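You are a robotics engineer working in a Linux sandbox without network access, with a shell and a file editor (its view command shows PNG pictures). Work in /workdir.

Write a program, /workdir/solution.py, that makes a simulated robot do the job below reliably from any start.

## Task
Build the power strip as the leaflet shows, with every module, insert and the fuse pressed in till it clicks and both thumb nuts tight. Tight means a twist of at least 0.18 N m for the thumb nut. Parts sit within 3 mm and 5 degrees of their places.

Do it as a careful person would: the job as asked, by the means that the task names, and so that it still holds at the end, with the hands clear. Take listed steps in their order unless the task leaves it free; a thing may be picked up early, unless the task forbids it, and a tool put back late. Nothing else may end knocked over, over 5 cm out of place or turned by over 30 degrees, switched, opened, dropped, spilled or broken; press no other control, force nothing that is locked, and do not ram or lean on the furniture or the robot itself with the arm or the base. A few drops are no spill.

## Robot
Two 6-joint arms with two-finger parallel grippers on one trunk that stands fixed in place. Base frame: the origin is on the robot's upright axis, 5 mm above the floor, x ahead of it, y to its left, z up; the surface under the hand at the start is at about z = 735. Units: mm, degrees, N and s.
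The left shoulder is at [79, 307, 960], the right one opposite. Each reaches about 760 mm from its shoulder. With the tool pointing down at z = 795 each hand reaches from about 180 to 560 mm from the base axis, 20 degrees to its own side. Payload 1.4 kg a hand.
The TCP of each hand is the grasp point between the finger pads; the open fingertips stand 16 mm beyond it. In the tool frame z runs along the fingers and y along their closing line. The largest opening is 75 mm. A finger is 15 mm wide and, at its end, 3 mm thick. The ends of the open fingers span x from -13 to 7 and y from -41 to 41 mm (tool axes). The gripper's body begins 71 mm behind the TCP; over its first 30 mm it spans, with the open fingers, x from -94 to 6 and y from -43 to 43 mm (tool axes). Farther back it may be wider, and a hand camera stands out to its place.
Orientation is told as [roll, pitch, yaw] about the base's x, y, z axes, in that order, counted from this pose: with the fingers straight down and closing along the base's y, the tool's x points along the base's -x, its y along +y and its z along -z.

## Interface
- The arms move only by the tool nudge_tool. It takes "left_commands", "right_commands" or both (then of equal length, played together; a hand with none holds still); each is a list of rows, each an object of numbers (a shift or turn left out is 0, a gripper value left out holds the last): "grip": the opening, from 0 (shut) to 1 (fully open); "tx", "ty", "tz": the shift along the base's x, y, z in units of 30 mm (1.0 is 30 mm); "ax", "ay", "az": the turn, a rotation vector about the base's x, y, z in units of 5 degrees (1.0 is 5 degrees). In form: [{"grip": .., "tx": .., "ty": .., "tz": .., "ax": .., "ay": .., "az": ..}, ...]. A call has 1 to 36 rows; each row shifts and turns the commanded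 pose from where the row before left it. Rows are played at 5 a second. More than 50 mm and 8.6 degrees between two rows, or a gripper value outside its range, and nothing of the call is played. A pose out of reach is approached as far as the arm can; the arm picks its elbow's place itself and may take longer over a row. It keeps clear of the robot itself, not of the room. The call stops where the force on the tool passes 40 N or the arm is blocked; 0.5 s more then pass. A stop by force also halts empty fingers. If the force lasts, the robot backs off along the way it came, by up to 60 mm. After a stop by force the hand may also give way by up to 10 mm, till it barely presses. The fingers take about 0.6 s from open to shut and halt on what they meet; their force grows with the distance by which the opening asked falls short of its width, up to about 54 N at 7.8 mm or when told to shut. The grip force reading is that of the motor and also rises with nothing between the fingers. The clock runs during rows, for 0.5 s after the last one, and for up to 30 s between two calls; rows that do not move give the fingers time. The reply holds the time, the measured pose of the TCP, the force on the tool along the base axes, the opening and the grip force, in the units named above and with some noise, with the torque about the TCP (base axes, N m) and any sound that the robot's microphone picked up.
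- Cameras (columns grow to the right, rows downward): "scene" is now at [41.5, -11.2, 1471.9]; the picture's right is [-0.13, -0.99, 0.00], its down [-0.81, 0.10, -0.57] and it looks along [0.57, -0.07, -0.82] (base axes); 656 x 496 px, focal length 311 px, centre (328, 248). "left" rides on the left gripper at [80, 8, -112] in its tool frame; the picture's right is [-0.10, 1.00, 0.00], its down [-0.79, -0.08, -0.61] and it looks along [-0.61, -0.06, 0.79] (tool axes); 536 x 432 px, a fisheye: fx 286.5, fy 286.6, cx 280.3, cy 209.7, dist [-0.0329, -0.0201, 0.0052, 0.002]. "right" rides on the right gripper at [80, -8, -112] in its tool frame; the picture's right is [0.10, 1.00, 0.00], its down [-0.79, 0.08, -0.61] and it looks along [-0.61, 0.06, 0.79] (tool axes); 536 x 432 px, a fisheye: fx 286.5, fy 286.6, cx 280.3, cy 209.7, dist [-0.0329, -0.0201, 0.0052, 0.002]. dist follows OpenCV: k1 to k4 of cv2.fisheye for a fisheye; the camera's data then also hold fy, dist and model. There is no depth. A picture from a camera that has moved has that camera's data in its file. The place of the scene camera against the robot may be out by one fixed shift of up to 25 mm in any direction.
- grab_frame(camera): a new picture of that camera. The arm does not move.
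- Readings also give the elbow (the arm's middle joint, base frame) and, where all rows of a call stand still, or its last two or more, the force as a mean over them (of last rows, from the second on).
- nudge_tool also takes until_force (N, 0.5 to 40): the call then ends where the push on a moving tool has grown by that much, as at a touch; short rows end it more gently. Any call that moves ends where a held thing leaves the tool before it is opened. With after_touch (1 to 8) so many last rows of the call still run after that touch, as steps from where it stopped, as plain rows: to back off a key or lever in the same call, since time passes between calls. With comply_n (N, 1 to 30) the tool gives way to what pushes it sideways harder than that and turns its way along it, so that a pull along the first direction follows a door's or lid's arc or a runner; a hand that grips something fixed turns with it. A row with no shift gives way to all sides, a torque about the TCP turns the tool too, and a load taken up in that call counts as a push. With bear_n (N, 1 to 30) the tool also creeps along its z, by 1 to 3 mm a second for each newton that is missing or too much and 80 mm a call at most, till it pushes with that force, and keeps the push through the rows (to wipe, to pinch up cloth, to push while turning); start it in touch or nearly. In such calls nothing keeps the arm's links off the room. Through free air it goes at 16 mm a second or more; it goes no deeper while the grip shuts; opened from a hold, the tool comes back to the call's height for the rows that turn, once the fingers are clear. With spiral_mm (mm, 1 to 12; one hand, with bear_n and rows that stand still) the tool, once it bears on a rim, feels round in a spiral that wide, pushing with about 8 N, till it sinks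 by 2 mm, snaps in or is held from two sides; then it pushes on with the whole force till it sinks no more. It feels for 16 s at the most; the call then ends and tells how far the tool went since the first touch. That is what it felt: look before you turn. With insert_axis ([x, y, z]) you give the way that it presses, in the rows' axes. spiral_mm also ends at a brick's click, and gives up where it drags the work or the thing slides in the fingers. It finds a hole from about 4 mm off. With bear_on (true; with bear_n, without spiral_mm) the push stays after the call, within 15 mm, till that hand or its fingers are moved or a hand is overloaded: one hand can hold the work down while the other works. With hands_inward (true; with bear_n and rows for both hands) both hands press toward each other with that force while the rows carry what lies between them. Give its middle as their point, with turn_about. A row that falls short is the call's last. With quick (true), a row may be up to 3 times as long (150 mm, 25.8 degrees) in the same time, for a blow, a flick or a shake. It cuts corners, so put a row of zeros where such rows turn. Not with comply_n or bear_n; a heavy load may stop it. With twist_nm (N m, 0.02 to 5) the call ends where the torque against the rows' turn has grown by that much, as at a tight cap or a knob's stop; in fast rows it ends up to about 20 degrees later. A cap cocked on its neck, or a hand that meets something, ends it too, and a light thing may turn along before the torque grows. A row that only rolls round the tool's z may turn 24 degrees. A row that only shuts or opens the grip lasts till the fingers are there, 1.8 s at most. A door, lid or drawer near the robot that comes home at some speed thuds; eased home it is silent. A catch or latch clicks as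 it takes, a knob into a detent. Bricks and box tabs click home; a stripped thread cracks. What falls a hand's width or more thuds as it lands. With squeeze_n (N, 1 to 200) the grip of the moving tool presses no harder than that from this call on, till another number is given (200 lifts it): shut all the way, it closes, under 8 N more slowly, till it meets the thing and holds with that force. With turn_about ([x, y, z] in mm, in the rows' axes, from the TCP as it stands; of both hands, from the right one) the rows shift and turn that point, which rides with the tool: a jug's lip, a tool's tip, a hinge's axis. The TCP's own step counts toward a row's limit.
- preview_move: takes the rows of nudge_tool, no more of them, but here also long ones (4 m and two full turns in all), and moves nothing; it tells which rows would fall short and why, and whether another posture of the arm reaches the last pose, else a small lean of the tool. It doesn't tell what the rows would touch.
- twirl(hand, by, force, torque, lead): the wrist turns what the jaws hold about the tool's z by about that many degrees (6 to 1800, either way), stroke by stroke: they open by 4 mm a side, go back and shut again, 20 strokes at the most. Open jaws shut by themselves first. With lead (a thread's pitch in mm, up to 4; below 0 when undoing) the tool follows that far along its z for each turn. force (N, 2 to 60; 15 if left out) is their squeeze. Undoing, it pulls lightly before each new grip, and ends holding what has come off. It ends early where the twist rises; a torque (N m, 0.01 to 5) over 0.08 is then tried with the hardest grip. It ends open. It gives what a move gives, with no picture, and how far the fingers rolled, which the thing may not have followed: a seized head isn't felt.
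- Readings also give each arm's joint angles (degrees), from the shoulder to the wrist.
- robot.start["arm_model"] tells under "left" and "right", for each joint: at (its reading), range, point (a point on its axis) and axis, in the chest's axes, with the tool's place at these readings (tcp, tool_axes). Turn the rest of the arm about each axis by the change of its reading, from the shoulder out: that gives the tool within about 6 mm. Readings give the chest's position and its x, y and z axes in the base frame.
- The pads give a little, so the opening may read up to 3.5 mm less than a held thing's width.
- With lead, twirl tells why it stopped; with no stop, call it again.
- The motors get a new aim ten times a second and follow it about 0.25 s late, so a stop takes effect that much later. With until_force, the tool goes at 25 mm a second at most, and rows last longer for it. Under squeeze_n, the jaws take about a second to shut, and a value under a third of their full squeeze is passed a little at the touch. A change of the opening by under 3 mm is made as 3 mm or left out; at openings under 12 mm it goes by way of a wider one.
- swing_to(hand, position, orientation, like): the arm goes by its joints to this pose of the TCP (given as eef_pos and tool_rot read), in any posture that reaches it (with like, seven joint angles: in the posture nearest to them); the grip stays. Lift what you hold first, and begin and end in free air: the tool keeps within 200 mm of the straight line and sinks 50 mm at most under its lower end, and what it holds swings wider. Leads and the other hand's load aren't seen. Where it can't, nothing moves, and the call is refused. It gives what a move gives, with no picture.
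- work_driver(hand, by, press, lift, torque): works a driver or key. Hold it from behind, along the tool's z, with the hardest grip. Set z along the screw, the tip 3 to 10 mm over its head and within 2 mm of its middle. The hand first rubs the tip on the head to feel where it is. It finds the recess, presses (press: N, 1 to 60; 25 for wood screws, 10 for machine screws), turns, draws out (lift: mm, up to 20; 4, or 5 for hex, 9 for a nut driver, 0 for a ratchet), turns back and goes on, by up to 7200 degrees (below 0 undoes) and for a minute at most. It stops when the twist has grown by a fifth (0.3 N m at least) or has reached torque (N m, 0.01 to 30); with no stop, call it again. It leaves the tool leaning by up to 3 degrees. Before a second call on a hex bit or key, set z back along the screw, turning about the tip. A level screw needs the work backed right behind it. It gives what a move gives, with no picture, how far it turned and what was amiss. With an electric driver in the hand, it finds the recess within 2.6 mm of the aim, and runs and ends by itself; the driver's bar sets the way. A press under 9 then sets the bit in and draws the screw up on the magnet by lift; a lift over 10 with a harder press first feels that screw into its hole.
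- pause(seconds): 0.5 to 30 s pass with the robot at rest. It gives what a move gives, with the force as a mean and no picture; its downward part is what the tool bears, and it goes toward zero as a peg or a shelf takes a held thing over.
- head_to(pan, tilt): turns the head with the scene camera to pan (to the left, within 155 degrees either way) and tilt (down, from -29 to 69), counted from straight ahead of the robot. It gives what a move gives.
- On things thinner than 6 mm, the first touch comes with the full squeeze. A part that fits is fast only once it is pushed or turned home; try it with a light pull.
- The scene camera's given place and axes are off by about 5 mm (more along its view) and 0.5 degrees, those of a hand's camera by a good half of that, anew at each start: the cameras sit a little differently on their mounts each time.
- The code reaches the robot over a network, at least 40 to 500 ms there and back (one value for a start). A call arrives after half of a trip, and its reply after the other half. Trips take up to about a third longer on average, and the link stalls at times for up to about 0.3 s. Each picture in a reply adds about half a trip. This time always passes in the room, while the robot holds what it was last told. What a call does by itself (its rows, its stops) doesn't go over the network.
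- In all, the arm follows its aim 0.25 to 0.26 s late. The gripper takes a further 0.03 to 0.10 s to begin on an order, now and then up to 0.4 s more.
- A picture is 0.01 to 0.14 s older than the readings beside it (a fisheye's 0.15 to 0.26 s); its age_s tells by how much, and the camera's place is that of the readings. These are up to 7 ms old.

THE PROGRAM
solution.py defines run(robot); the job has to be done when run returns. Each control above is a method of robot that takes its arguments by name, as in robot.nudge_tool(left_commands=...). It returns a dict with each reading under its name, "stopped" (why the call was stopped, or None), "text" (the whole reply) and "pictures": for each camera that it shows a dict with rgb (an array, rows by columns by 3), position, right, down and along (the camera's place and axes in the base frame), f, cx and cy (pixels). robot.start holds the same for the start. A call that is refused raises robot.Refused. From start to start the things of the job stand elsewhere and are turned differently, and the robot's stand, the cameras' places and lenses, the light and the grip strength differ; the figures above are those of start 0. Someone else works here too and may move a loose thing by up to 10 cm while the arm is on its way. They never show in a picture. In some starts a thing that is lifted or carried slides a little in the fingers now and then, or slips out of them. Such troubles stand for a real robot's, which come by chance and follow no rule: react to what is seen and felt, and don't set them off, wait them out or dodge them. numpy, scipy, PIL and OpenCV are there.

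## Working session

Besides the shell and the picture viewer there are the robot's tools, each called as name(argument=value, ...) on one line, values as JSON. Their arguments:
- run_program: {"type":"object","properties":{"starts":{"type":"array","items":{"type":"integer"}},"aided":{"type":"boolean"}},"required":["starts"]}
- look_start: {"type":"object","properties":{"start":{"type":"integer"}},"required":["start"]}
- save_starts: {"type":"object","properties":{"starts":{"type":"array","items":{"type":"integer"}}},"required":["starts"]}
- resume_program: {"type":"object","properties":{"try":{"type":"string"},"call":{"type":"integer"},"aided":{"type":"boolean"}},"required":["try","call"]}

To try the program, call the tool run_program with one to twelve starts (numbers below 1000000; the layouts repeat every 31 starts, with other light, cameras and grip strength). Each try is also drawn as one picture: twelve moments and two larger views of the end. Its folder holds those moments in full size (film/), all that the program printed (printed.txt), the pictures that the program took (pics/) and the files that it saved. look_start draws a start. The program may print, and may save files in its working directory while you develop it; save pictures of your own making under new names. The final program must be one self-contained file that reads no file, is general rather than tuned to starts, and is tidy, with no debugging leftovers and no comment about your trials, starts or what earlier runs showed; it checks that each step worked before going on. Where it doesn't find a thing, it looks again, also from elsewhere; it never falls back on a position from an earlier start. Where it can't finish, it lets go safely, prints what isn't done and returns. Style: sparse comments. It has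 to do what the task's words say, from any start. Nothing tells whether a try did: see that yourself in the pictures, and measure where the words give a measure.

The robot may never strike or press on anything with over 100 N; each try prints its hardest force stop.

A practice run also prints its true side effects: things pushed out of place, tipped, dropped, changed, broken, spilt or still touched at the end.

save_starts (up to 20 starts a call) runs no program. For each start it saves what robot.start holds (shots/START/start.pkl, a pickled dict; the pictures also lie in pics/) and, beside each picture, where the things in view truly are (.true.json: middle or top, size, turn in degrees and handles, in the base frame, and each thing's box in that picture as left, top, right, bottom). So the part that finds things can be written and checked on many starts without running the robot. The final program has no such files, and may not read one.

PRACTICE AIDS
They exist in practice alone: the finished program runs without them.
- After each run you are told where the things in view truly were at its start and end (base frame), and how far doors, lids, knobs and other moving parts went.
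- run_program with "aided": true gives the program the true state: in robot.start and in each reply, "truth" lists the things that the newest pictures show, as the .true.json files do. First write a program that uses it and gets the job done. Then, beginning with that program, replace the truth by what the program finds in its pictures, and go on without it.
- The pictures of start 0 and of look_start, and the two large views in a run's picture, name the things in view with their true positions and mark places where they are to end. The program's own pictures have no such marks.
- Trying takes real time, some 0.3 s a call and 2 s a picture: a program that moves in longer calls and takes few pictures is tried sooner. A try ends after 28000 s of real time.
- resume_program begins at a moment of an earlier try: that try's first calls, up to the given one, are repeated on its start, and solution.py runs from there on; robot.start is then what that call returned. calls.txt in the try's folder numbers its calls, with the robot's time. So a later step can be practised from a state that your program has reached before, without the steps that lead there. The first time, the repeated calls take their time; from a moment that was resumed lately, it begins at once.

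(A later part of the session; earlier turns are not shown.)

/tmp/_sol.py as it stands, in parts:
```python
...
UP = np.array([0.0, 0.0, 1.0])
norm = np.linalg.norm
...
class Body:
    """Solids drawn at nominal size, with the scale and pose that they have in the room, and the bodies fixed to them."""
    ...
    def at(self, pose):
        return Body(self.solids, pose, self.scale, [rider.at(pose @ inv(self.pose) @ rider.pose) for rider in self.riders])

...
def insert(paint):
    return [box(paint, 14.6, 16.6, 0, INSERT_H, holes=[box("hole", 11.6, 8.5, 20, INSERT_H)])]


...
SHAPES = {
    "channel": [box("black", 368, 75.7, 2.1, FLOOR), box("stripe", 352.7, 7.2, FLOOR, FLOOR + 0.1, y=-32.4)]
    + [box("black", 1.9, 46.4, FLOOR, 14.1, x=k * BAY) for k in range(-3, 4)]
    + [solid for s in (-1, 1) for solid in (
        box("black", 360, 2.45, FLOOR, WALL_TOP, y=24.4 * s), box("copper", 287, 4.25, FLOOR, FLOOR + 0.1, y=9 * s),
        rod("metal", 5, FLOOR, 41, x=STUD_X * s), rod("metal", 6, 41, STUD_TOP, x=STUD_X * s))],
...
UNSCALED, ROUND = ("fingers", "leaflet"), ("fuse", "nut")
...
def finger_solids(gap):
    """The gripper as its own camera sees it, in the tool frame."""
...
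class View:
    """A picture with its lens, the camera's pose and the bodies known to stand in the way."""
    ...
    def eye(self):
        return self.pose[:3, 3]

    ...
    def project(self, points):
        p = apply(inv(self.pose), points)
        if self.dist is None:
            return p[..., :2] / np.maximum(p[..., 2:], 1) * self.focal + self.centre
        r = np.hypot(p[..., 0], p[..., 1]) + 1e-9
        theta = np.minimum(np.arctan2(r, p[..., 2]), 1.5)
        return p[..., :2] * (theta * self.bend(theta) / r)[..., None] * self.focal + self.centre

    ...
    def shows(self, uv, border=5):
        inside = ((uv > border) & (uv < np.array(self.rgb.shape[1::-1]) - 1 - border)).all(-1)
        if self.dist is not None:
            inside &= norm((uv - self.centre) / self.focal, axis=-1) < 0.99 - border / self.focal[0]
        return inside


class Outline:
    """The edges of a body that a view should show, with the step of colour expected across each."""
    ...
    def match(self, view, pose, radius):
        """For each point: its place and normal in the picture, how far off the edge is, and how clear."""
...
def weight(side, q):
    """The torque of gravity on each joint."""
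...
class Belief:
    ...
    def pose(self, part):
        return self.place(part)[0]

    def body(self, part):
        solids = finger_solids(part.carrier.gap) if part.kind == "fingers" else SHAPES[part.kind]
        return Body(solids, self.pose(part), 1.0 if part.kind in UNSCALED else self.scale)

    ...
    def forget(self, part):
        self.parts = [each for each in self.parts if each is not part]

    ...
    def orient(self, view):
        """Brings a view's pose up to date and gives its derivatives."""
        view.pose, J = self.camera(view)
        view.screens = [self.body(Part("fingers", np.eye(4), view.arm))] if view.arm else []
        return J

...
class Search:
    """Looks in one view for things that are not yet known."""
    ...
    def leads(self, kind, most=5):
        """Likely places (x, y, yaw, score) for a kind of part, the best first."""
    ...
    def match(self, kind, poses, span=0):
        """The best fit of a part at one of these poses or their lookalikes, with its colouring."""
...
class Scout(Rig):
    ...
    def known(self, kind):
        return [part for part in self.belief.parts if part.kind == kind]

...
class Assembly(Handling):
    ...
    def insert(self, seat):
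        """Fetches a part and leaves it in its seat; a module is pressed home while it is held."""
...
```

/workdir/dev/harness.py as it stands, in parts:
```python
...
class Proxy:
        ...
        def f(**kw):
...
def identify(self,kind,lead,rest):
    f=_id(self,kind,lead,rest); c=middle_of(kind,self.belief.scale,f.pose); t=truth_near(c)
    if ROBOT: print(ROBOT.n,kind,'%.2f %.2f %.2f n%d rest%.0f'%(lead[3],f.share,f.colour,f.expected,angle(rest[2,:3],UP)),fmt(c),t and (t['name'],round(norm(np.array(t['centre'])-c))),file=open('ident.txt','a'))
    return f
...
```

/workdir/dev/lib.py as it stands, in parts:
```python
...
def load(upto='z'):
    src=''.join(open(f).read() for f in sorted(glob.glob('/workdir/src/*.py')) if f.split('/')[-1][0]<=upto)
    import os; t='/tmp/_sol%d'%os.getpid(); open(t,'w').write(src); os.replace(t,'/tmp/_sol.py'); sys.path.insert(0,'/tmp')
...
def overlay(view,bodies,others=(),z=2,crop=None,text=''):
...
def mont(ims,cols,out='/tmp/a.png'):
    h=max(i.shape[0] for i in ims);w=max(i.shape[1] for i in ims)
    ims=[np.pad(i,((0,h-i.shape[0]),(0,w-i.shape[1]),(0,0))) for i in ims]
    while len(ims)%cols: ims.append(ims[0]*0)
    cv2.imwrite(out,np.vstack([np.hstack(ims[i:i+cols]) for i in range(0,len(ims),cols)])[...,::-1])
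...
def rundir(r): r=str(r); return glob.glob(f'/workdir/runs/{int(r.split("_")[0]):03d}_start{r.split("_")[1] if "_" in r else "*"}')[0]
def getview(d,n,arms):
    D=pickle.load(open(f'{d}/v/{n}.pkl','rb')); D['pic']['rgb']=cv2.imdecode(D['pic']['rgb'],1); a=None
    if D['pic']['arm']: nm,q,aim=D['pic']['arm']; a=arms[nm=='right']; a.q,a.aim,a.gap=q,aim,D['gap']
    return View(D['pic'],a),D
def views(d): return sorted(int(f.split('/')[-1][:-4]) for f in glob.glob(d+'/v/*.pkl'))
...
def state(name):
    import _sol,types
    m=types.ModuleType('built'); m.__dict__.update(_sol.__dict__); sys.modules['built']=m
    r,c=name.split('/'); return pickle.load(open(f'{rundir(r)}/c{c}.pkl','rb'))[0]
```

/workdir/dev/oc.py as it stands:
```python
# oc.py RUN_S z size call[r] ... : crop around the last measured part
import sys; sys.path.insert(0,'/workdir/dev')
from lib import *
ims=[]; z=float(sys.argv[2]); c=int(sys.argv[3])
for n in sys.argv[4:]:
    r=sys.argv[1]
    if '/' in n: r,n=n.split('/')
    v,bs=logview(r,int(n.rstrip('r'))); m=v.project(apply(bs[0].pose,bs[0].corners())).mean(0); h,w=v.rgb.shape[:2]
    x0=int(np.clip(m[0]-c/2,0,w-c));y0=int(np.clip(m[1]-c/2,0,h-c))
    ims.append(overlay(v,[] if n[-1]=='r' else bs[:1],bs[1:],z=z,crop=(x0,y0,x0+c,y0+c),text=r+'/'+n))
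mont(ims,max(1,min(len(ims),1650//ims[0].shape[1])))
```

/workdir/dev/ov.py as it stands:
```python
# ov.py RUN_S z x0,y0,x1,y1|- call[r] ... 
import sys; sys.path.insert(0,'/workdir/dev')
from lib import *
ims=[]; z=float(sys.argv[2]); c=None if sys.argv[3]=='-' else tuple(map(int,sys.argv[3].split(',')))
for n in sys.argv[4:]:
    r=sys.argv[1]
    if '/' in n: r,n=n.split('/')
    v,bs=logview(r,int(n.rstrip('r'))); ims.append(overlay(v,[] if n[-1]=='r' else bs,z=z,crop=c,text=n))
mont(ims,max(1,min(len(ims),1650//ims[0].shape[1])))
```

View /tmp/a.png

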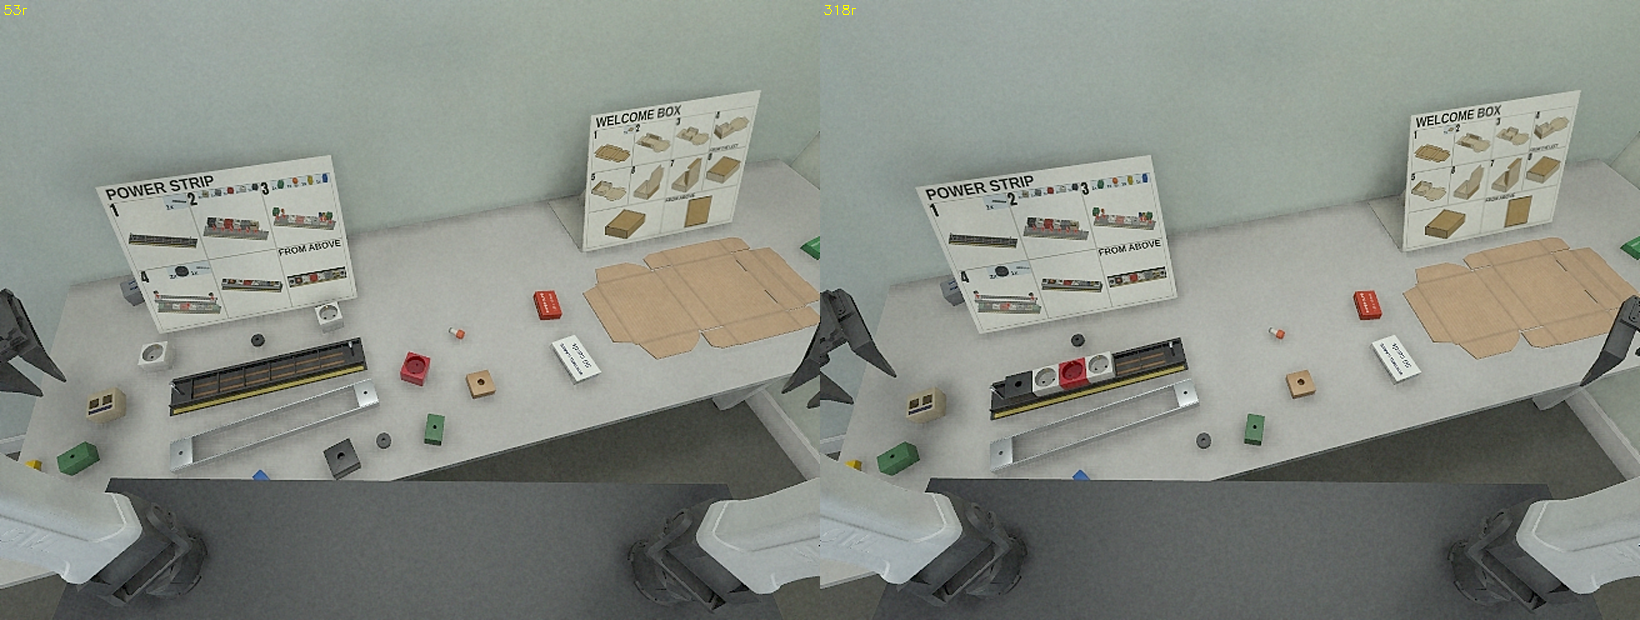

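```bash
cd /workdir && export OMP_NUM_THREADS=1; ls runs/071_start243/ | tr '\n' ' '; sed -n 1,75p dev/harness.py | cut -c1-260; cat > /tmp/t7.py <<'E'
import sys; sys.path.insert(0,'/workdir/dev')
from lib import *
d=rundir('71_243'); j=state('71_243/307'); B=j.belief
for p in j.known('charger'): print(B.pose(p)[:3,3]); B.forget(p)
T=np.array([578,621,754.])
for n in views(d):
    if not(53<=n<=73 or 311<=n<=392): continue
    v,D=getview(d,n,j.arms); B.orient(v); uv=v.project(T[None])
    s=f'{n} {v.arm.name if v.arm else "scene"} eye {np.round(v.eye)} d {norm(T-v.eye):.0f} shows {v.shows(uv)[0]} {np.round(uv[0])}'
    if v.shows(uv)[0] and (not v.arm or norm(T-v.eye)<480):
        S=Search(B,v); L=S.leads('charger',6); s+=' leads '+' '.join(f'({l[0]:.0f},{l[1]:.0f}:{l[3]:.2f})' for l in L)
        if v.arm: f=S.identify('charger',np.r_[T[:2],0,0],np.eye(4)); s+=f' fit {f.share:.2f} {f.count:.0f} col {f.colour:.2f} {np.round(f.pose[:3,3])}'
        print(s)
E
python /tmp/t7.py
```

```text
c212.pkl c266.pkl c287.pkl c307.pkl c583.pkl c73.pkl calls.txt film film.png ident.txt log.txt moves.pkl pics printed.txt solution.py start.pkl v # ======================= dev harness
import pickle, time, traceback, os, sys
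np.set_printoptions(precision=2,suppress=True,linewidth=200)
KIND={'module channel':'channel','strip cover':'cover','charger module':'charger','thumb nut':'nut','fuse carrier':'fuse'}
LOGF=None; VIEWS=[]; TRUTH=[]
def fmt(x):
    if isinstance(x,(np.ndarray,list,tuple)): return '['+' '.join(fmt(v) for v in x)+']'
    if isinstance(x,(float,np.floating)): return '%.1f'%x
    if isinstance(x,Part): return x.kind
    if isinstance(x,Arm): return x.name
    return str(x)
def log(*a):
    global LOGF
    LOGF=LOGF or open('log.txt','w'); print(*map(fmt,a),file=LOGF,flush=True)
class Proxy:
    def __init__(s,r,n=0): s.r=r; s.n=n; s.start=r.start; s.Refused=r.Refused; s.c=s.t=s.cs=0
    def __getattr__(s,k):
        def f(**kw):
            if time.time()-T0>LIMIT: raise RuntimeError('time limit')
            s.n+=1; c=time.process_time()-s.c; out=getattr(s.r,k)(**kw); s.c=time.process_time()
            rows=len(kw.get('left_commands',kw.get('right_commands',[]))); dt=out.get('t',s.t)-s.t; s.cs+=c
            if 't' in out:
                if s.t and dt-s.cs>rows/5+3.5: log('   !call',s.n,'slow',dt,'rows',rows,'cpu',s.cs)
                s.t=out['t']; s.cs=0
            if out.get('truth'): TRUTH[:]=out['truth']
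            x={k:v for k,v in out.items() if v and not k.startswith(('left_','right_','chest','head','left joints','right joints')) and k not in('t','text','truth','pictures','stops so far') and not k.startswith('stopped in')}
            if x: log('   !call',s.n,k,x)
            return out
        return f
def flush_view():
    if VIEWS:
        pickle.dump(MOVES,open('moves.pkl','wb'))
        n,pic,view,ms,gap=VIEWS.pop(); os.makedirs('v',exist_ok=True)
        pickle.dump(dict(pic={**pic,'rgb':cv2.imencode('.png',np.asarray(pic['rgb']))[1]},ms=ms,gap=gap),open(f'v/{n}.pkl','wb'))
_measure=Belief.measure
def measure(self,view,part,*a,**k):
    self.orient(view); P0=inv(view.pose)@self.pose(part); f=_measure(self,view,part,*a,**k)
    if f.expected and VIEWS and VIEWS[0][2] is view:
        self.orient(view); VIEWS[0][3].append((part.kind,self.pose(part),self.scale,view.pose,view.arm and self.tool(view.arm)[0],[(p.kind,self.pose(p)) for p in self.parts if p is not part]))
        log('     see',VIEWS[0][0],part.kind,'%.2f'%f.share,int(f.count),fmt(offset(P0,inv(view.pose)@self.pose(part))[:3]),'' if f.good else 'BAD')
    return f
Belief.measure=measure
_vinit=View.__init__
def vinit(self,picture,arm=None):
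    _vinit(self,picture,arm)
    if ROBOT: flush_view(); VIEWS.append((ROBOT.n,{**picture,"arm":arm and (arm.name,arm.q,arm.aim)},self,[],arm and arm.gap))
View.__init__=vinit; ROBOT=None
def traced(cls,name,before=None,after=None):
    if not hasattr(cls,name): return
    f=getattr(cls,name)
    def g(self,*a,**k):
        n=ROBOT.n if ROBOT else 0
        if before and ROBOT: log(ROBOT.n,name,*before(self,*a,**k))
        out=f(self,*a,**k)
        if after and ROBOT: log('  ',ROBOT.n,name,f'({ROBOT.n-n})',*after(self,out,*a,**k))
        return out
    setattr(cls,name,g)
_play=Arm.play; MOVES=[]
def play(self,*a,**k):
    q0=self.q; _play(self,*a,**k); MOVES.append((ROBOT.n,self.side,sys._getframe(2).f_code.co_name if sys._getframe(1).f_code.co_name=='follow' else sys._getframe(1).f_code.co_name,q0,self.q,self.aim,self.reply[self.name+'_force'],self.reply[self.name+'_ft_tor
Arm.play=play
def lean(T): return angle(-T[:3,2],UP)*np.sign(-T[2,0] or 1)
traced(Rig,'settle',after=lambda s,o,arm,tool,tol,frame=np.eye(4),*a,**k:[offset(tool@frame,s.tool(arm)@frame)])
traced(Handling,'take',before=lambda s,p,m:[p,m.arm,'at',s.belief.pose(p)[:3,3],'w',m.width,'lean',lean(s.belief.pose(p)@m.grasp),'->',lean(m.target@m.grasp),m.target[:3,3],'final' if m.final else 'stage',m.cost],
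   after=lambda s,o,p,m:['gap',m.arm.gap,'inhand',offset(np.eye(4),p.local@m.grasp)])
def truth_near(p):
    if TRUTH: t=min(TRUTH,key=lambda t:norm(np.array(t['centre'])-p)); return {k:v for k,v in t.items() if k!='size'}
def checkpoint(job,name):
    job.robot=None; pickle.dump(MOVES,open('moves.pkl','wb'))
    for a in job.arms: a.robot=None; a.reply={k:v for k,v in a.reply.items() if k not in('pictures','truth')}
    pickle.dump((job,ROBOT.n),open(f'c{ROBOT.n}.pkl','wb')); log('== CHECKPOINT',ROBOT.n,name,'%.0fs'%(time.time()-T0),'cpu %.0f'%time.process_time()); job.robot=ROBOT
    for a in job.arms: a.robot=ROBOT
def begin(robot,cls,state=None):
    global ROBOT,T0
    ROBOT=Proxy(robot); T0=time.time()
[198.57 -71.24 735.89]
53 scene eye [  39.    8. 1464.] d 1081 shows True [107. 234.] leads (432,530:0.19) (765,142:0.18) (355,-120:0.16) (485,170:0.14) (525,180:0.13) (230,122:0.12)
59 left eye [ 336.  380. 1027.] d 437 shows True [459. 170.] leads (512,210:0.21) (420,528:0.20) (530,162:0.16) (395,42:0.16) (620,648:0.13) (338,130:0.11) fit 0.84 27 col 0.67 [586. 621. 736.]
67 left eye [ 319.  544. 1004.] d 368 shows True [463. 280.] leads (325,742:0.22) (152,428:0.19) (622,652:0.18) (420,508:0.15) (330,140:0.13) (238,165:0.13) fit 0.69 16 col 0.65 [587. 621. 736.]
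69 left eye [196. 571. 998.] d 456 shows True [277. 357.] leads (495,215:0.25) (248,725:0.15) (148,410:0.14) (538,140:0.12) (402,540:0.10) (230,432:0.09) fit 0.00 0 col 0.00 [578. 621. 736.]
73 scene eye [  39.    8. 1464.] d 1081 shows True [107. 234.] leads (435,532:0.17) (352,-118:0.16) (488,168:0.15) (762,145:0.15) (372,0:0.12) (458,742:0.12)
318 scene eye [  39.    8. 1464.] d 1081 shows True [107. 234.] leads (768,142:0.19) (352,-120:0.15) (262,548:0.12) (315,505:0.11) (122,630:0.11) (238,698:0.10)
326 scene eye [  39.    8. 1464.] d 1081 shows True [107. 234.] leads (768,142:0.17) (350,-118:0.15) (262,548:0.13) (238,698:0.11) (322,508:0.10) (440,742:0.10)
332 left eye [ 231.  547. 1000.] d 432 shows True [356. 338.] leads (270,728:0.15) (182,700:0.14) (328,142:0.13) (150,398:0.11) (230,432:0.10) (170,285:0.06) fit 0.00 0 col 0.00 [578. 621. 736.]
334 left eye [247. 684. 999.] d 417 shows True [493. 293.] leads (568,635:0.17) (308,745:0.15) (822,500:0.09) (125,678:0.08) fit 0.85 36 col 0.47 [586. 620. 736.]
338 scene eye [  31.   46. 1464.] d 1065 shows True [236. 184.] leads (480,742:0.22) (355,-112:0.16) (765,138:0.15) (260,542:0.13) (622,658:0.10) (325,742:0.10)
376 left eye [ 253.  477. 1001.] d 433 shows True [285. 395.] leads (275,712:0.15) (332,138:0.10) (230,430:0.09) (125,662:0.07) (325,535:0.07) (440,345:0.07) fit 0.00 0 col 0.00 [578. 621. 736.]
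378 left eye [ 450.  460. 1000.] d 321 shows True [447.   6.] leads (160,418:0.17) (255,365:0.11) (565,608:0.10) (498,412:0.05) (122,-90:0.05) (188,335:0.05) fit 0.90 15 col -0.01 [585. 621. 736.]
380 left eye [ 209.  698. 1000.] d 450 shows True [322. 353.] leads (142,418:0.19) (325,150:0.18) (282,742:0.18) (362,-45:0.15) (530,-185:0.10) (230,440:0.10) fit 0.00 0 col 0.00 [578. 621. 736.]
382 left eye [359. 680. 983.] d 322 shows True [374. 211.] leads (515,550:0.15) (625,650:0.14) (238,440:0.13) (582,522:0.09) (255,718:0.09) (355,748:0.07) fit 0.73 9 col 0.85 [585. 619. 736.]
384 left eye [459. 604. 877.] d 172 shows True [255.  18.] leads (652,518:0.22) (615,602:0.11) (630,690:0.07) (692,710:0.06) fit 0.76 78 col -0.13 [588. 618. 736.]
391 scene eye [  39.    8. 1464.] d 1082 shows True [107. 235.] leads (768,142:0.17) (350,-120:0.15) (465,742:0.13) (262,548:0.13) (322,508:0.12) (122,628:0.11)
```

```bash
cd /workdir && export OMP_NUM_THREADS=1; grep -E "^(55|57|59|61|63|67|69|71|334|378|382|384) charger" runs/071_start243/ident.txt | awk '$3>0.55' | cut -c1-100; cat > /tmp/t8.py <<'E'
import sys; sys.path.insert(0,'/workdir/dev')
from lib import *
d=rundir('71_243'); j=state('71_243/307'); B=j.belief
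F=B.body(j.known('charger')[0]); B.forget(j.known('charger')[0]); ims=[]
for n in (334,382,384):
    v,D=getview(d,n,j.arms); B.orient(v); S=Search(B,v); f=S.identify('charger',np.r_[586,620,0,0],np.eye(4))
    ims.append(overlay(v,[F.at(f.pose)]+[B.body(p) for p in j.known('leaflet')],z=1,text=str(n)))
for n in (55,57,61):
    v,D=getview(d,n,j.arms); B.orient(v); ims.append(overlay(v,[F],z=1,text=str(n)))
mont(ims,3)
E
python /tmp/t8.py; for r in 053_start26 057_start26 064_start212; do ls -d runs/$r* 2>/dev/null; grep "take charger" runs/$r/log.txt | head -2 | cut -c1-120; done
```

```text
runs/053_start26
212 take charger left at [518.5 600.5 736.8] w 53.5 lean -24.0 -> -24.0 [360.0 -10.0 736.8] stage 24.5
229 take charger left at [351.2 -30.3 736.6] w 45.5 lean -0.0 -> -0.0 [407.7 216.9 743.0] final 5.3
runs/057_start26
runs/064_start212
183 take charger left at [512.5 604.2 735.3] w 53.7 lean -24.0 -> -24.0 [360.0 -10.0 735.3] stage 24.0
203 take charger left at [364.0 -25.3 735.4] w 45.7 lean -0.0 -> -0.0 [404.5 218.8 741.5] final 5.3
```

View /tmp/a.png

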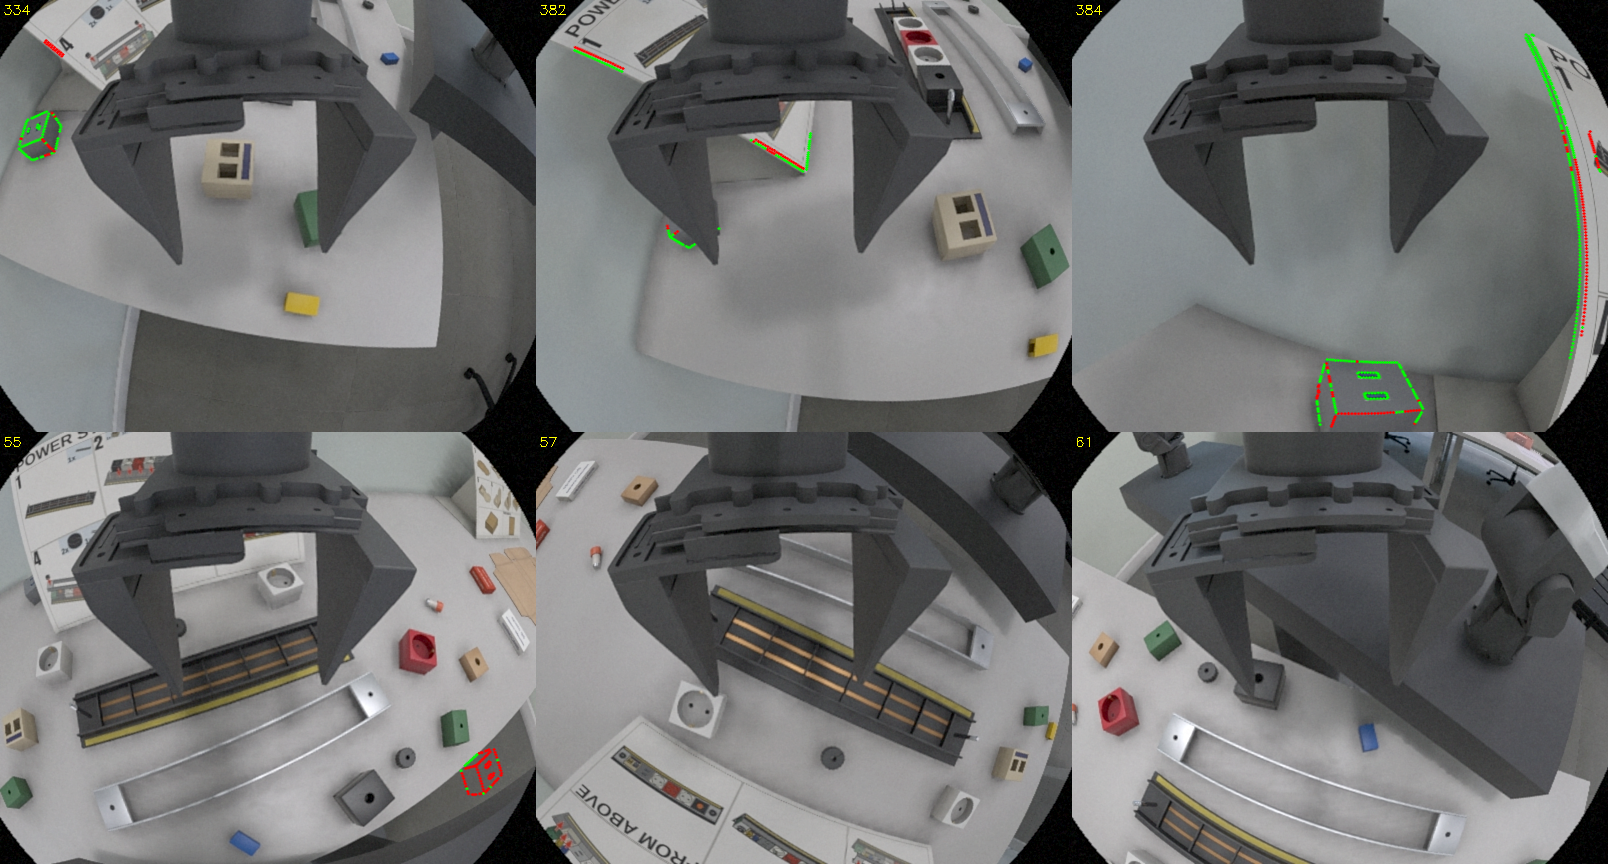

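```bash
cd /workdir && export OMP_NUM_THREADS=1; grep "see .* charger" runs/071_start243/log.txt | head -3; cat > /tmp/t9.py <<'E'
import sys,re; sys.path.insert(0,'/workdir/dev')
from lib import *
R=[]
for d in sorted(glob.glob('/workdir/runs/06[014]_start*')+glob.glob('/workdir/runs/071_start*')):
    r=d.split('/')[-1].replace('start',''); ns=sorted({int(m[1]) for l in open(d+'/log.txt') if (m:=re.match(r'\s*see (\d+) charger',l)) and 'BAD' not in l})
    for i,n in enumerate(ns if r=='071_243' else ns[:2]):
        D=pickle.load(open(f'{d}/v/{n}.pkl','rb')); D['pic']['rgb']=cv2.imdecode(D['pic']['rgb'],1); v=View(D['pic'])
        k,P,S,v.pose,tool,others=[m for m in D['ms'] if m[0]=='charger'][-1]; v.screens=[Body(finger_solids(D['gap']),tool)]
        bs=[Body(SHAPES[k],Q,1 if k in UNSCALED else S) for k,Q in others]; b=Body(SHAPES['charger'],P,S)
        o=Outline(v,b,bs); uv,ac,gap,cl=o.match(v,P,2); ok=cl*(np.abs(gap)<o.slack)*o.weight
        s=norm(o.points-36*S*UP,axis=1)<16
        R.append((r,n,i,norm(P[:3,3]-v.eye),ok[s].sum(),o.weight[s].sum(),ok[~s].sum(),o.weight[~s].sum()))
for name,f in (('first',lambda x:x[0]!='071_243' and x[2]==0),('second',lambda x:x[0]!='071_243' and x[2]==1),('false',lambda x:x[0]=='071_243')):
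    S=sorted(filter(f,R),key=lambda x:x[4]/max(x[5],.1)); print(name,len(S),'slot share pct',np.round(np.percentile([x[4]/max(x[5],.1) for x in S],[5,25,50,75]),2),'rest',np.round(np.percentile([x[6]/x[7] for x in S],[5,25,50,75]),2),'count',np.round(np.percentile([x[4]+x[6] for x in S],[0,5,25,50])))
    print('  '+' '.join('%s/%d d%.0f %.1f/%.1f+%.0f/%.0f;'%(x[0][4:],x[1],*x[3:]) for x in (S if name=='false' else S[:10])))
E
python /tmp/t9.py
```

```text
     see 63 charger 0.83 9 [0.0 0.0 -0.0] 
     see 311 charger 0.28 26 [0.0 0.0 0.0] BAD
     see 311 charger 0.28 26 [0.0 0.0 0.0] BAD
first 47 slot share pct [0.92 1.   1.   1.  ] rest [0.73 0.81 0.89 0.94] count [24. 40. 49. 55.]
  189/68 d258 22.0/28.0+27/35; 174/60 d264 25.0/28.0+34/43; 195/78 d264 22.0/24.0+25/30; 192/100 d261 26.0/28.0+27/31; 179/58 d409 15.0/16.0+34/37; 238/59 d394 15.0/16.0+32/36; 166/78 d263 27.0/28.0+25/33; 237/91 d263 27.0/28.0+25/31; 176/59 d396 14.5/15.0+29/36; 167/73 d271 28.0/28.0+20/25;
second 46 slot share pct [0.77 0.97 1.   1.  ] rest [0.73 0.84 0.88 0.94] count [59. 75. 83. 92.]
  194/194 d205 26.0/36.0+62/68; 241/231 d194 24.0/33.0+58/68; 184/238 d195 26.0/34.0+60/72; 212/174 d137 36.0/45.0+84/116; 221/313 d212 28.0/32.0+54/56; 169/206 d187 29.0/32.0+68/69; 186/188 d213 29.0/32.0+38/53; 189/456 d186 30.0/33.0+65/74; 191/231 d197 27.0/29.0+53/62; 210/275 d190 31.0/33.0+68/72;
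false 22 slot share pct [0. 0. 0. 0.] rest [0.6  0.67 0.72 0.82] count [10. 14. 29. 35.]
  243/63 d333 0.0/0.0+10/12; 243/413 d229 0.0/0.0+14/14; 243/423 d241 0.0/0.0+43/59; 243/425 d192 0.0/0.0+65/80; 243/427 d216 0.0/0.0+42/56; 243/429 d217 0.0/0.0+46/60; 243/432 d222 0.0/0.0+37/52; 243/474 d231 0.0/0.0+28/33; 243/492 d231 0.0/0.0+34/41; 243/494 d189 0.0/0.0+40/66; 243/496 d190 0.0/0.0+23/47; 243/500 d191 0.0/0.0+26/37; 243/511 d231 0.0/0.0+30/34; 243/513 d187 0.0/0.0+37/49; 243/515 d193 0.0/0.0+26/37; 243/525 d226 0.0/0.0+33/41; 243/527 d178 0.0/0.0+47/68; 243/530 d162 0.0/0.0+45/69; 243/545 d159 0.0/0.0+40/63; 243/555 d176 0.0/0.0+35/50; 243/567 d176 0.0/0.0+31/47; 243/580 d168 0.0/0.0+34/54;
```

```bash
cd /workdir && export OMP_NUM_THREADS=1; V=1 python dev/lg.py 071_243 73 266 | cut -c1-1300; python - <<'E'
import glob,re,collections,numpy as np
C=collections.defaultdict(list)
for d in glob.glob('/workdir/runs/06[014]_start*')+glob.glob('/workdir/runs/071_start*'):
    for l in open(d+'/log.txt'):
        if 'CHECKPOINT' in l: break
        m=re.match(r'\s*see (\d+) ([a-z ]+) (\S+) (\d+)',l)
        if m and m[2] not in('channel','fingers','leaflet'): C[m[2]].append((int(m[4]),d[-3:]+'/'+m[1]))
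for k,v in C.items(): print(k,len(v),np.percentile([a for a,_ in v],[5,25,50]),sorted(v)[:6])
E
python dev/ov.py 71_243 1.5 - 83 87
```

```text
== 73 survey 418s
73 take fuse left at [223 123 736] w 45.7 lean -12 -> -12 [356 401 743] final 5.6 @76 cha .82 575 [.3 .4 -.4] @76 fus .89 182 [-.5 1 .7] s1[-.5 1.2 -.2] gap 45.1 [-1.5 -1.3 -.1] @83 cha 1.00 527 [-.6 .2 .2] @83 fus .80 160 [-.1 -1.8 .8] s2[-.3 0 -.4] @87 cha .99 545 [-.9 0 .3] @87 fus .81 159 [0 0 .4] 88L[0 -.1 11.1] F10[-.1 -.7 11.1] 92L[.1 -.2 11.2] F10[-1 -.5 11] 96L[.5 -.2 10.7] F10[.2 -1.1 10.7] 100L[.5 0 11] F10[1.9 -.4 10.9] 104L[.8 -.1 10.8] F10[-.3 -.8 10.6] 109L[-1.7 -.7 10.5] F10[-1.3 -1.4 11] s2[-.1 -.1 -.4] @116 cha .99 560 @116 fus .85 169 [0 .1 .4] 117L[-.1 -.4 10.6] F12[-.5 -1 10.7] 121L[.5 -.1 10.6] F12[.9 -1.1 10.5] 126L[.7 -.6 10.5] F12[.7 -1.3 10.7] 131L[.6 -.7 10.5] F12[.3 -.5 10.3] 135L[.1 -.3 10.7] F12[-.6 -1.9 10.9]
TROUBLE 140 the left arm stopped short: stopped in row 7 (left hand): the held thing left the tool 140 recover @148 cha .81 193 @150 cha .86 253 [.5 .2 -.5] @150 fus .10 19 BAD s2[.4 -2.9 15.2]
TROUBLE 153 something is in the way of the fuse 153 recover
TROUBLE 157 the left arm stopped short: stopped in row 6 (left hand): the held thing left the tool 157 recover @164 cha .81 193 164 seek fuse @167 cha .95 547 [-.3 .7 0] @167 fus 1.00 153 @169 cha .85 382 [1.2 .9 .8] @169 fus 1.00 273 [.3 .7 1.2]
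169 take fuse left at [484 63.5 736] w 45.6 lean -6 -> -6 [356 401 742] final 9.3 @172 cha .91 435 [.4 -.1 -.4] @172 fus .98 203 s2[.1 0 .6]
TROUBLE 178 the left arm stopped short: stopped in row 11 (left hand): the held thing left the tool 178 recover @185 cha .81 192 185 seek fuse @188 cha .95 664 @188 fus .99 144 @190 cha .90 409 @190 fus 1.00 222
190 take fuse left at [442 70.4 736] w 45.6 lean 12 -> 12 [356 401 742] final 7 @193 cha .94 648 @193 fus .99 232 s1[-1.1 -.8 -.5] gap 45.1 [-1.3 -.9 0] @199 cha .90 471 @199 fus .95 205 s2[-.5 -.1 -.2] @203 cha .96 628 [.3 .2 .4] @203 fus .95 198 205L[-.4 -.3 6.5] F13[-1.5 .5 3.1] F16[-.2 1.5 .5] *snap* F19[-1.1 2.5 -.6] 212 admit (0) 0
== 212 fuse 689s
212 take white left at [418 512 736] w 45.6 lean 0 -> 0 [368 354 742] final 5.4 @214 cha .80 202 [-.4 -.1 0] @214 whi .91 134 [-.6 .3 .2] s2[-.3 -.5 .1] gap 44.8 [.3 -.6 -.2] @222 cha .96 498 @222 whi .75 143 [-.1 -.9 .1] s2[0 -.2 -.6] @226 cha .98 525 @226 whi .75 147 227L[0 -.5 11.3] F10[1.6 -.1 11.2] 231L[-.5 -.6 10.7] F10[-.6 -.2 10.1] 235L[.3 -.5 11.3] F10[-.3 .4 11.3] 239L[.8 -.5 11.2] F10[.5 -.5 11.2] 244L[-2 -1 9] F10[.2 -.5 8.1] 248L[2.3 -.1 17.2] F10[2.3 1.1 17.1] s1[.1 -.1 .2] @254 cha .96 573 [-4.2 1.2 .5] @254 whi .78 146 255L[1 -.5 10.9] F12[1.4 0 10.6] 260L[-2 -.6 7.5] F13[-1.5 .1 6.1] *snap* F16[-1.4 .7 2.2] 266 admit (0) 0
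== 266 white 792s
266 take red left at [394 -1.2 736] w 45.6 lean 0 -> 0 [379 306 742] final 5.4
blue insert 48 [28.35 33.75 35.5 ] [(24, '178/56'), (26, '209/56'), (28, '167/73'), (29, '240/56'), (30, '187/67'), (30, '190/56')]
nut 96 [19.75 26.75 30.  ] [(14, '237/113'), (17, '174/68'), (18, '194/65'), (18, '245/65'), (19, '187/57'), (20, '176/70')]
cover 48 [52.05 68.   97.5 ] [(42, '185/57'), (44, '195/62'), (51, '175/60'), (54, '212/63'), (59, '209/56'), (63, '206/59')]
white module 95 [51.4 79.  89. ] [(22, '172/75'), (28, '182/61'), (46, '242/59'), (47, '234/58'), (50, '221/71'), (52, '238/68')]
fuse module 48 [74.35 86.   95.  ] [(63, '192/58'), (69, '193/61'), (74, '175/69'), (75, '170/57'), (80, '185/59'), (82, '191/61')]
red module 48 [ 68.65 118.75 133.  ] [(30, '212/65'), (61, '238/59'), (62, '179/69'), (81, '189/96'), (84, '193/69'), (107, '221/71')]
end block 96 [26.   62.75 71.5 ] [(16, '240/61'), (18, '188/73'), (19, '241/66'), (21, '236/109'), (26, '178/70'), (26, '243/65')]
fuse 48 [22. 27. 30.] [(18, '235/71'), (22, '185/59'), (22, '193/59'), (22, '242/59'), (23, '237/62'), (24, '169/59')]
charger 48 [28.9  49.75 54.  ] [(9, '243/63'), (24, '187/73'), (24, '218/64'), (38, '193/65'), (43, '176/59'), (44, '240/56')]
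data module 48 [49.05 63.5  74.  ] [(25, '175/60'), (45, '206/59'), (48, '179/73'), (51, '210/72'), (52, '187/71'), (55, '168/81')]
yellow insert 48 [26. 32. 35.] [(20, '166/78'), (24, '241/66'), (26, '175/75'), (26, '185/57'), (27, '168/58'), (29, '174/58')]
```

```bash
cd /workdir && export OMP_NUM_THREADS=1; python dev/oc.py 71_243 3 170 87 203 226 87r 203r 226r
```

```text
(no output)
```

View /tmp/a.png

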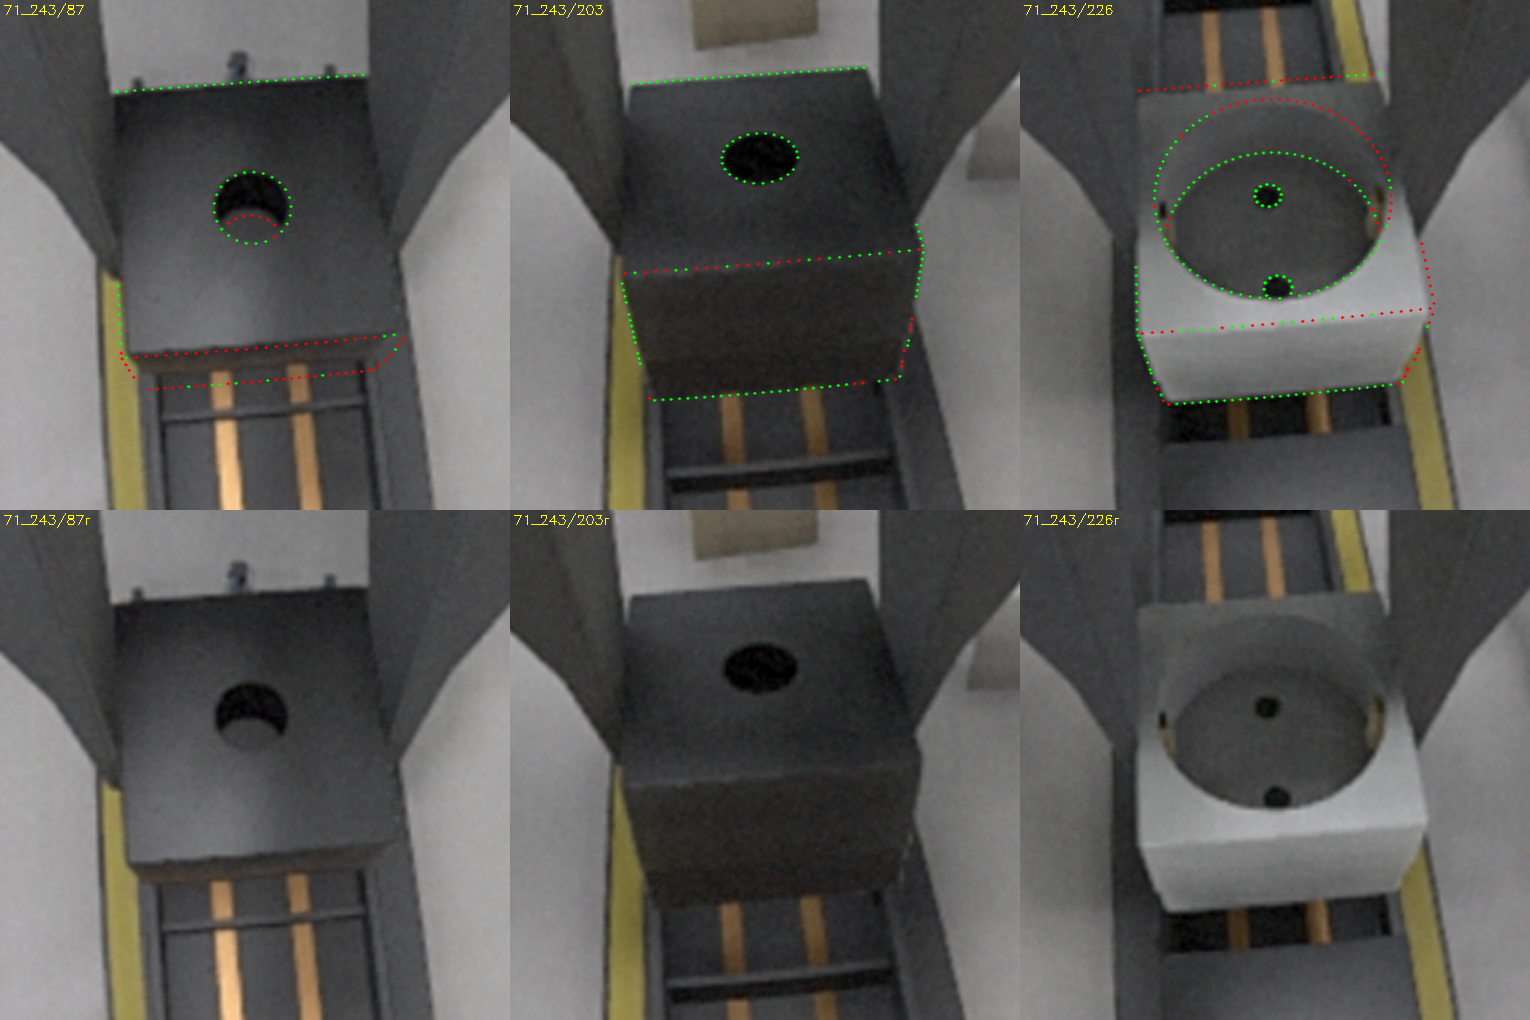

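```bash
cd /workdir && export OMP_NUM_THREADS=1; python - <<'E'
import glob,re,collections,numpy as np
for run in ('060','061','064','071'):
    C=collections.defaultdict(list)
    for d in sorted(glob.glob(f'/workdir/runs/{run}_start*')):
        n=0;i=0
        for l in open(d+'/log.txt'):
            if re.match(r'\s*\d+ lower',l): n+=1
            m=re.match(r'== CHECKPOINT \d+ ([a-z ]+) \d',l)
            if m and m[1] not in('survey','end'): C[(i,m[1])].append(n); i+=1
            if m: n=0
    print(run,' | '.join(f'{k[1][:5]} {np.mean(v):.1f}/{max(v)}' for k,v in C.items())); print('    fuse module',C[(0,'fuse module')],'blue',C[(9,'blue insert')],'yellow',C[(10,'yellow insert')])
E
python dev/lg.py 071_237 | cut -c1-900 | grep -A7 "take blue" | head -14; python dev/lg.py 071_237 | cut -c1-700 | grep -A5 "take cover" | head -8
```

```text
060 fuse  1.5/4 | white 1.0/1 | red m 1.8/4 | white 1.2/2 | charg 1.7/6 | data  1.2/2 | end b 1.3/4 | end b 1.2/3 | fuse 5.6/41 | blue  2.4/4 | yello 2.6/6 | cover 1.1/2 | nut 1.3/2 | nut 1.1/2
    fuse module [1, 1, 1, 1, 4, 3, 1, 1, 1, 1, 2, 1] blue [2, 2, 2, 2, 3, 2, 3, 2, 4, 2, 3, 2] yellow [2, 2, 2, 3, 2, 2, 3, 2, 2, 6, 2, 3]
061 fuse  1.5/3 | white 1.7/7 | red m 1.2/3 | white 1.2/2 | charg 1.1/2 | data  1.1/2 | end b 1.8/6 | end b 2.1/9 | fuse 2.6/8 | blue  2.6/4 | yello 2.7/7 | cover 1.2/2 | nut 1.4/3 | nut 1.1/2
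    fuse module [3, 2, 1, 1, 1, 2, 3, 1, 1, 1, 1, 1] blue [2, 4, 4, 2, 2, 4, 2, 2, 3, 2, 2] yellow [2, 2, 4, 2, 2, 3, 7, 2, 2, 2, 2]
064 fuse  2.3/8 | white 1.6/5 | red m 1.2/3 | white 1.4/3 | charg 1.3/4 | data  1.5/5 | end b 1.6/5 | end b 2.6/14 | fuse 2.0/2 | blue  2.2/4 | yello 2.8/7 | cover 1.3/3 | nut 1.1/2 | nut 1.0/1
    fuse module [1, 1, 4, 1, 2, 1, 2, 1, 1, 3, 3, 8] blue [2, 2, 2, 2, 2, 2, 2, 4, 2, 2] yellow [2, 2, 7, 3, 3, 3, 2, 2, 2, 2]
071 fuse  4.0/20 | white 1.6/8 | red m 1.4/6 | white 1.1/2 | charg 1.5/6 | data  1.0/1 | end b 1.1/2 | end b 1.9/9 | fuse 2.2/3 | blue  6.5/44 | yello 2.3/4 | cover 1.0/1 | nut 1.1/2 | nut 1.2/2
    fuse module [1, 1, 1, 1, 1, 20, 1, 1, 1, 12, 1, 7] blue [2, 4, 2, 44, 7, 2, 2, 2, 2, 2, 2] yellow [2, 4, 2, 2, 3, 2, 2, 2, 2, 2, 2]
382 take blue insert left at [509 185 739] w 15.8 lean 0 -> 0 [529 170 739] stage 17.4 s2[-.6 -1.2 .3] gap 15.2 [-1 -1.2 -.2] s1[-.9 1.7 -1.4]
399 take blue insert left at [528 172 739] w 15.8 lean 48 -> -42.2 [509 43.8 762] final 12 @401 cha .74 367 [.4 .1 .3] s3[2 -.8 .1] gap 15 [3.5 -1.6 .8] s2[-1 .8 .3] 415L[.8 -.6 10] F5[3.2 -1 9.9] 420L[.9 -.5 9.5] F5[1.4 -.4 9.7] 425L[.9 -.3 9.8] F5[.8 .3 10] 429L[1.5 -1 17.2] F5[.8 -1.2 17.5] 433L[-.1 -.2 12.3] F5[2.8 0 9.8] 438L[.8 -.3 9.9] F5[-.4 0 9.6] s2[.2 -.1 -.2] 447L[.9 -.1 9.5] F6[1.2 .3 9.9] 452L[.6 .1 9.7] F6[.9 .7 10] 456L[-.7 .3 17] F6[-.3 -1.6 9.6] F6[-.6 -.9 9.6] 461L[1.1 -.8 17.1] F6[2.3 -1.1 16.9] 466L[.7 -.4 9.7] F6[-.4 .7 10.2] 471L[.6 -.5 9.6] F6[-1.2 -1 9.7] 475L[-.5 .8 17.1] F6[2.3 -.4 9.9] F6[2.3 0 9.8] 481L[.9 -.7 9.8] F6[-.7 -.8 9.6] 485L[-1.1 .7 16.9] F6[1.5 -1.3 9.7] F6[1.4 -1 9.8] s2[-1 -.9 -.7] 494L[-.8 .6 13.2] F7[-2.4 1.3 9.9] F7[1 -.4 9.7] 500L[.3 .1 9.3] F7[-1.7 .8 9.3] 504L[-1.3 .8 16.8] F7[-.2 -1.1 9.4] F7[-.8 -.6 9.3] 510L[-.4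 -.3 9.2] F7[1.9 .1 9.7] 
TROUBLE 624 the blue insert doesn't find its way in 624 recover @634 cha .56 31 BAD s1[1.6 1.1 1.2] @641 cha .70 35
641 take blue insert left at [558 331 739] w 15.8 lean 48 -> -42.1 [509 44 762] final 11.7 @643 cha .60 34 s2[.4 -.5 -.3] gap 15.2 [.7 -.5 -.1] s2[-.7 -.1 .7] 656L[.1 -.6 6.8] 660 gauge (0) 2.5 660 admit (1) 0 660 fingertips (0) .5 left 8 666L[.8 -1.8 2.7] F7[2 -2.2 2.9] F10[-.3 -.7 2] *snap* F13[.8 -.9 .9] 670 admit (0) 0
== 671 blue insert 2036s
673 take yellow insert left at [480 349 739] w 15.8 lean 48 -> -42.1 [512 65.6 762] final 10.8 @676 cha .73 130 s2[.4 -.8 .9] gap 15 [.4 0 .1] s2[.1 .4 -.1] 689L[.8 -.4 6.8] 693 gauge (0) 7.4 693 admit (1) 7.4 693 fingertips (0) .9 left -8 699L[.2 -.7 2.6] F7[-.1 -1.1 2.5] *snap* F10[-.4 .2 1.1] 702 admit (0) 0
== 703 yellow insert 2116s
703 take cover right at [388 -20.1 732] w 49.6 lean 0 -> -.3 [494 -58.9 751] final 6.9 s1[-.5 -.4 .5] gap 49 [-1.3 -1.2 -.2] @713 cha .61 406 [-.2 .4 .1] @713 cov .64 206 BAD s2[0 -1.2 -.6] @717 cha .60 421 BAD @717 cov .50 189 BAD
TROUBLE 717 the channel isn't where it should be 717 recover @727 cov .75 176 [.2 -4.3 2.7] s2[-1.9 -.9 -2.3] @735 cov .83 202 [-4.2 23.8 23.1]
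735 take cover right at [556 -250 732] w 49.6 lean 12 -> 11.9 [494 -59 751] final 7.4 s1[-.7 -.6 .6] gap 49 [-.6 .7 -.3] s2[-1.1 -1.2 -2] 749L[.4 .5 6.5] F3[-.1 .3 3.1] @754 cha .74 870 [-1.2 .6 .2] 754 gauge (0) -.5 754 admit (1) 0
== 754 cover 2386s
703 take cover right at [388 -20.1 732] w 49.6 lean 0 -> -.3 [494 -58.9 751] final 6.9 s1[-.5 -.4 .5] gap 49 [-1.3 -1.2 -.2] @713 cha .61 406 [-.2 .4 .1] @713 cov .64 206 BAD s2[0 -1.2 -.6] @717 cha .60 421 BAD @717 cov .50 189 BAD
TROUBLE 717 the channel isn't where it should be 717 recover @727 cov .75 176 [.2 -4.3 2.7] s2[-1.9 -.9 -2.3] @735 cov .83 202 [-4.2 23.8 23.1]
735 take cover right at [556 -250 732] w 49.6 lean 12 -> 11.9 [494 -59 751] final 7.4 s1[-.7 -.6 .6] gap 49 [-.6 .7 -.3] s2[-1.1 -1.2 -2] 749L[.4 .5 6.5] F3[-.1 .3 3.1] @754 cha .74 870 [-1.2 .6 .2] 754 gauge (0) -.5 754 admit (1) 0
== 754 cover 2386s
754 take nut right at [336 26.2 732] w 23.8 lean 0 -> .3 [472 -212 777] final 5.2 s1[-.1 -1.1 -.6] gap 23 [-1.7 -1 -.1] @763 cha .93 351 [-1.8 -2.9 -.4] s2[-.4 -.9 -1.1] 768L[-.2 -.2 8.2] 772 gauge (0) 7.1 772 admit (1) 7.1 772 stroke (0) right 240 0 s1[-1.5 0 -.8] t3 s1[1.1 -.1 -.5] t6 s2[.8 -.2 -.7] t5 s1[.2 -.6 .5] t8 s1[.1 .7 .7] t2 s1[-.1 .2 -.1] t9 s1[0 -.9 -.9] t6 s1[0 .2 -.3] t4 s1[.4 .3 -.1] t4 s1[.5 -.4 1] t9 s1[.1 1 -.8] t3 s1[.5 -.5 -.5] t22 s1[-.7 .3 .7] 859 wring (6) True idle 6 now 48 turns 7.7
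== 862 nut 2984s
862 take nut left at [359 -189 732] w 23.8 lean 24 -> 24.3 [519 93.2 777] final 9 s1[-.5 1.1 -.9] gap 22.5 [-1.1 -1.4 -.1] s2[-.9 .4 0] 877L[-.1 -.3 12.5] F4[0 .7 6.8] 882 gauge (0) 6.4 882 admit (1) 6.4 882 stroke (0) left 97.5 8 s2[.1 0 1.3] t5 s2[-.1 -.2 7.2]
TROUBLE 894 the fingers don't get round the nut 894 recover 901 stroke (0) left 97.5 8 s1[-1.2 -.6 .9] t7 s1[-.9 0 1.2] t5 s1[1 -.4 -.7] t4 s1[-.7 -.2 .7] t7 s1[-.2 .9 -1] t10 s1[-.4 1.2 1.9] t6 s1[.2 .1 .1] t7 s1[-.4 -.1 .9] t12 s1[.3 .5 .5] t7 s1[-.1 1 1.5] t7 s2[-.2 1.5 -2.3] t8 s1[.4 1.3 -1.8] t3 s2[-1.2 .8 -.2] t4 s1[-.8 .6 -.1] t6 s1[.1 -.6 1.8] t5 s1[-.5 -.1 1.4] t9 s1[.6 -.2 .7] t12 s2[-.1 -.2 1.3] t5 s1[.3 .5 -.2] t10 s1[.8 1 -1.6] t4 s1[-1.2 .6 1] t4 s1[1.4 -.2 .9] t3 s1[-.6 .2 1.2] t7 s1[-.3 1 -.8] t5 s1[.2 .3 0] t10 s1[.4 -1.1 1.9] t3 s1[.4 -.2 1.5] t7 s1[-.6 -.1 .4] t8 s1[.3 .5 1.9] t20 s2[-1.2 .8 -1] 1096 wring (3) True idle 6 now 51 turns 7.5
```

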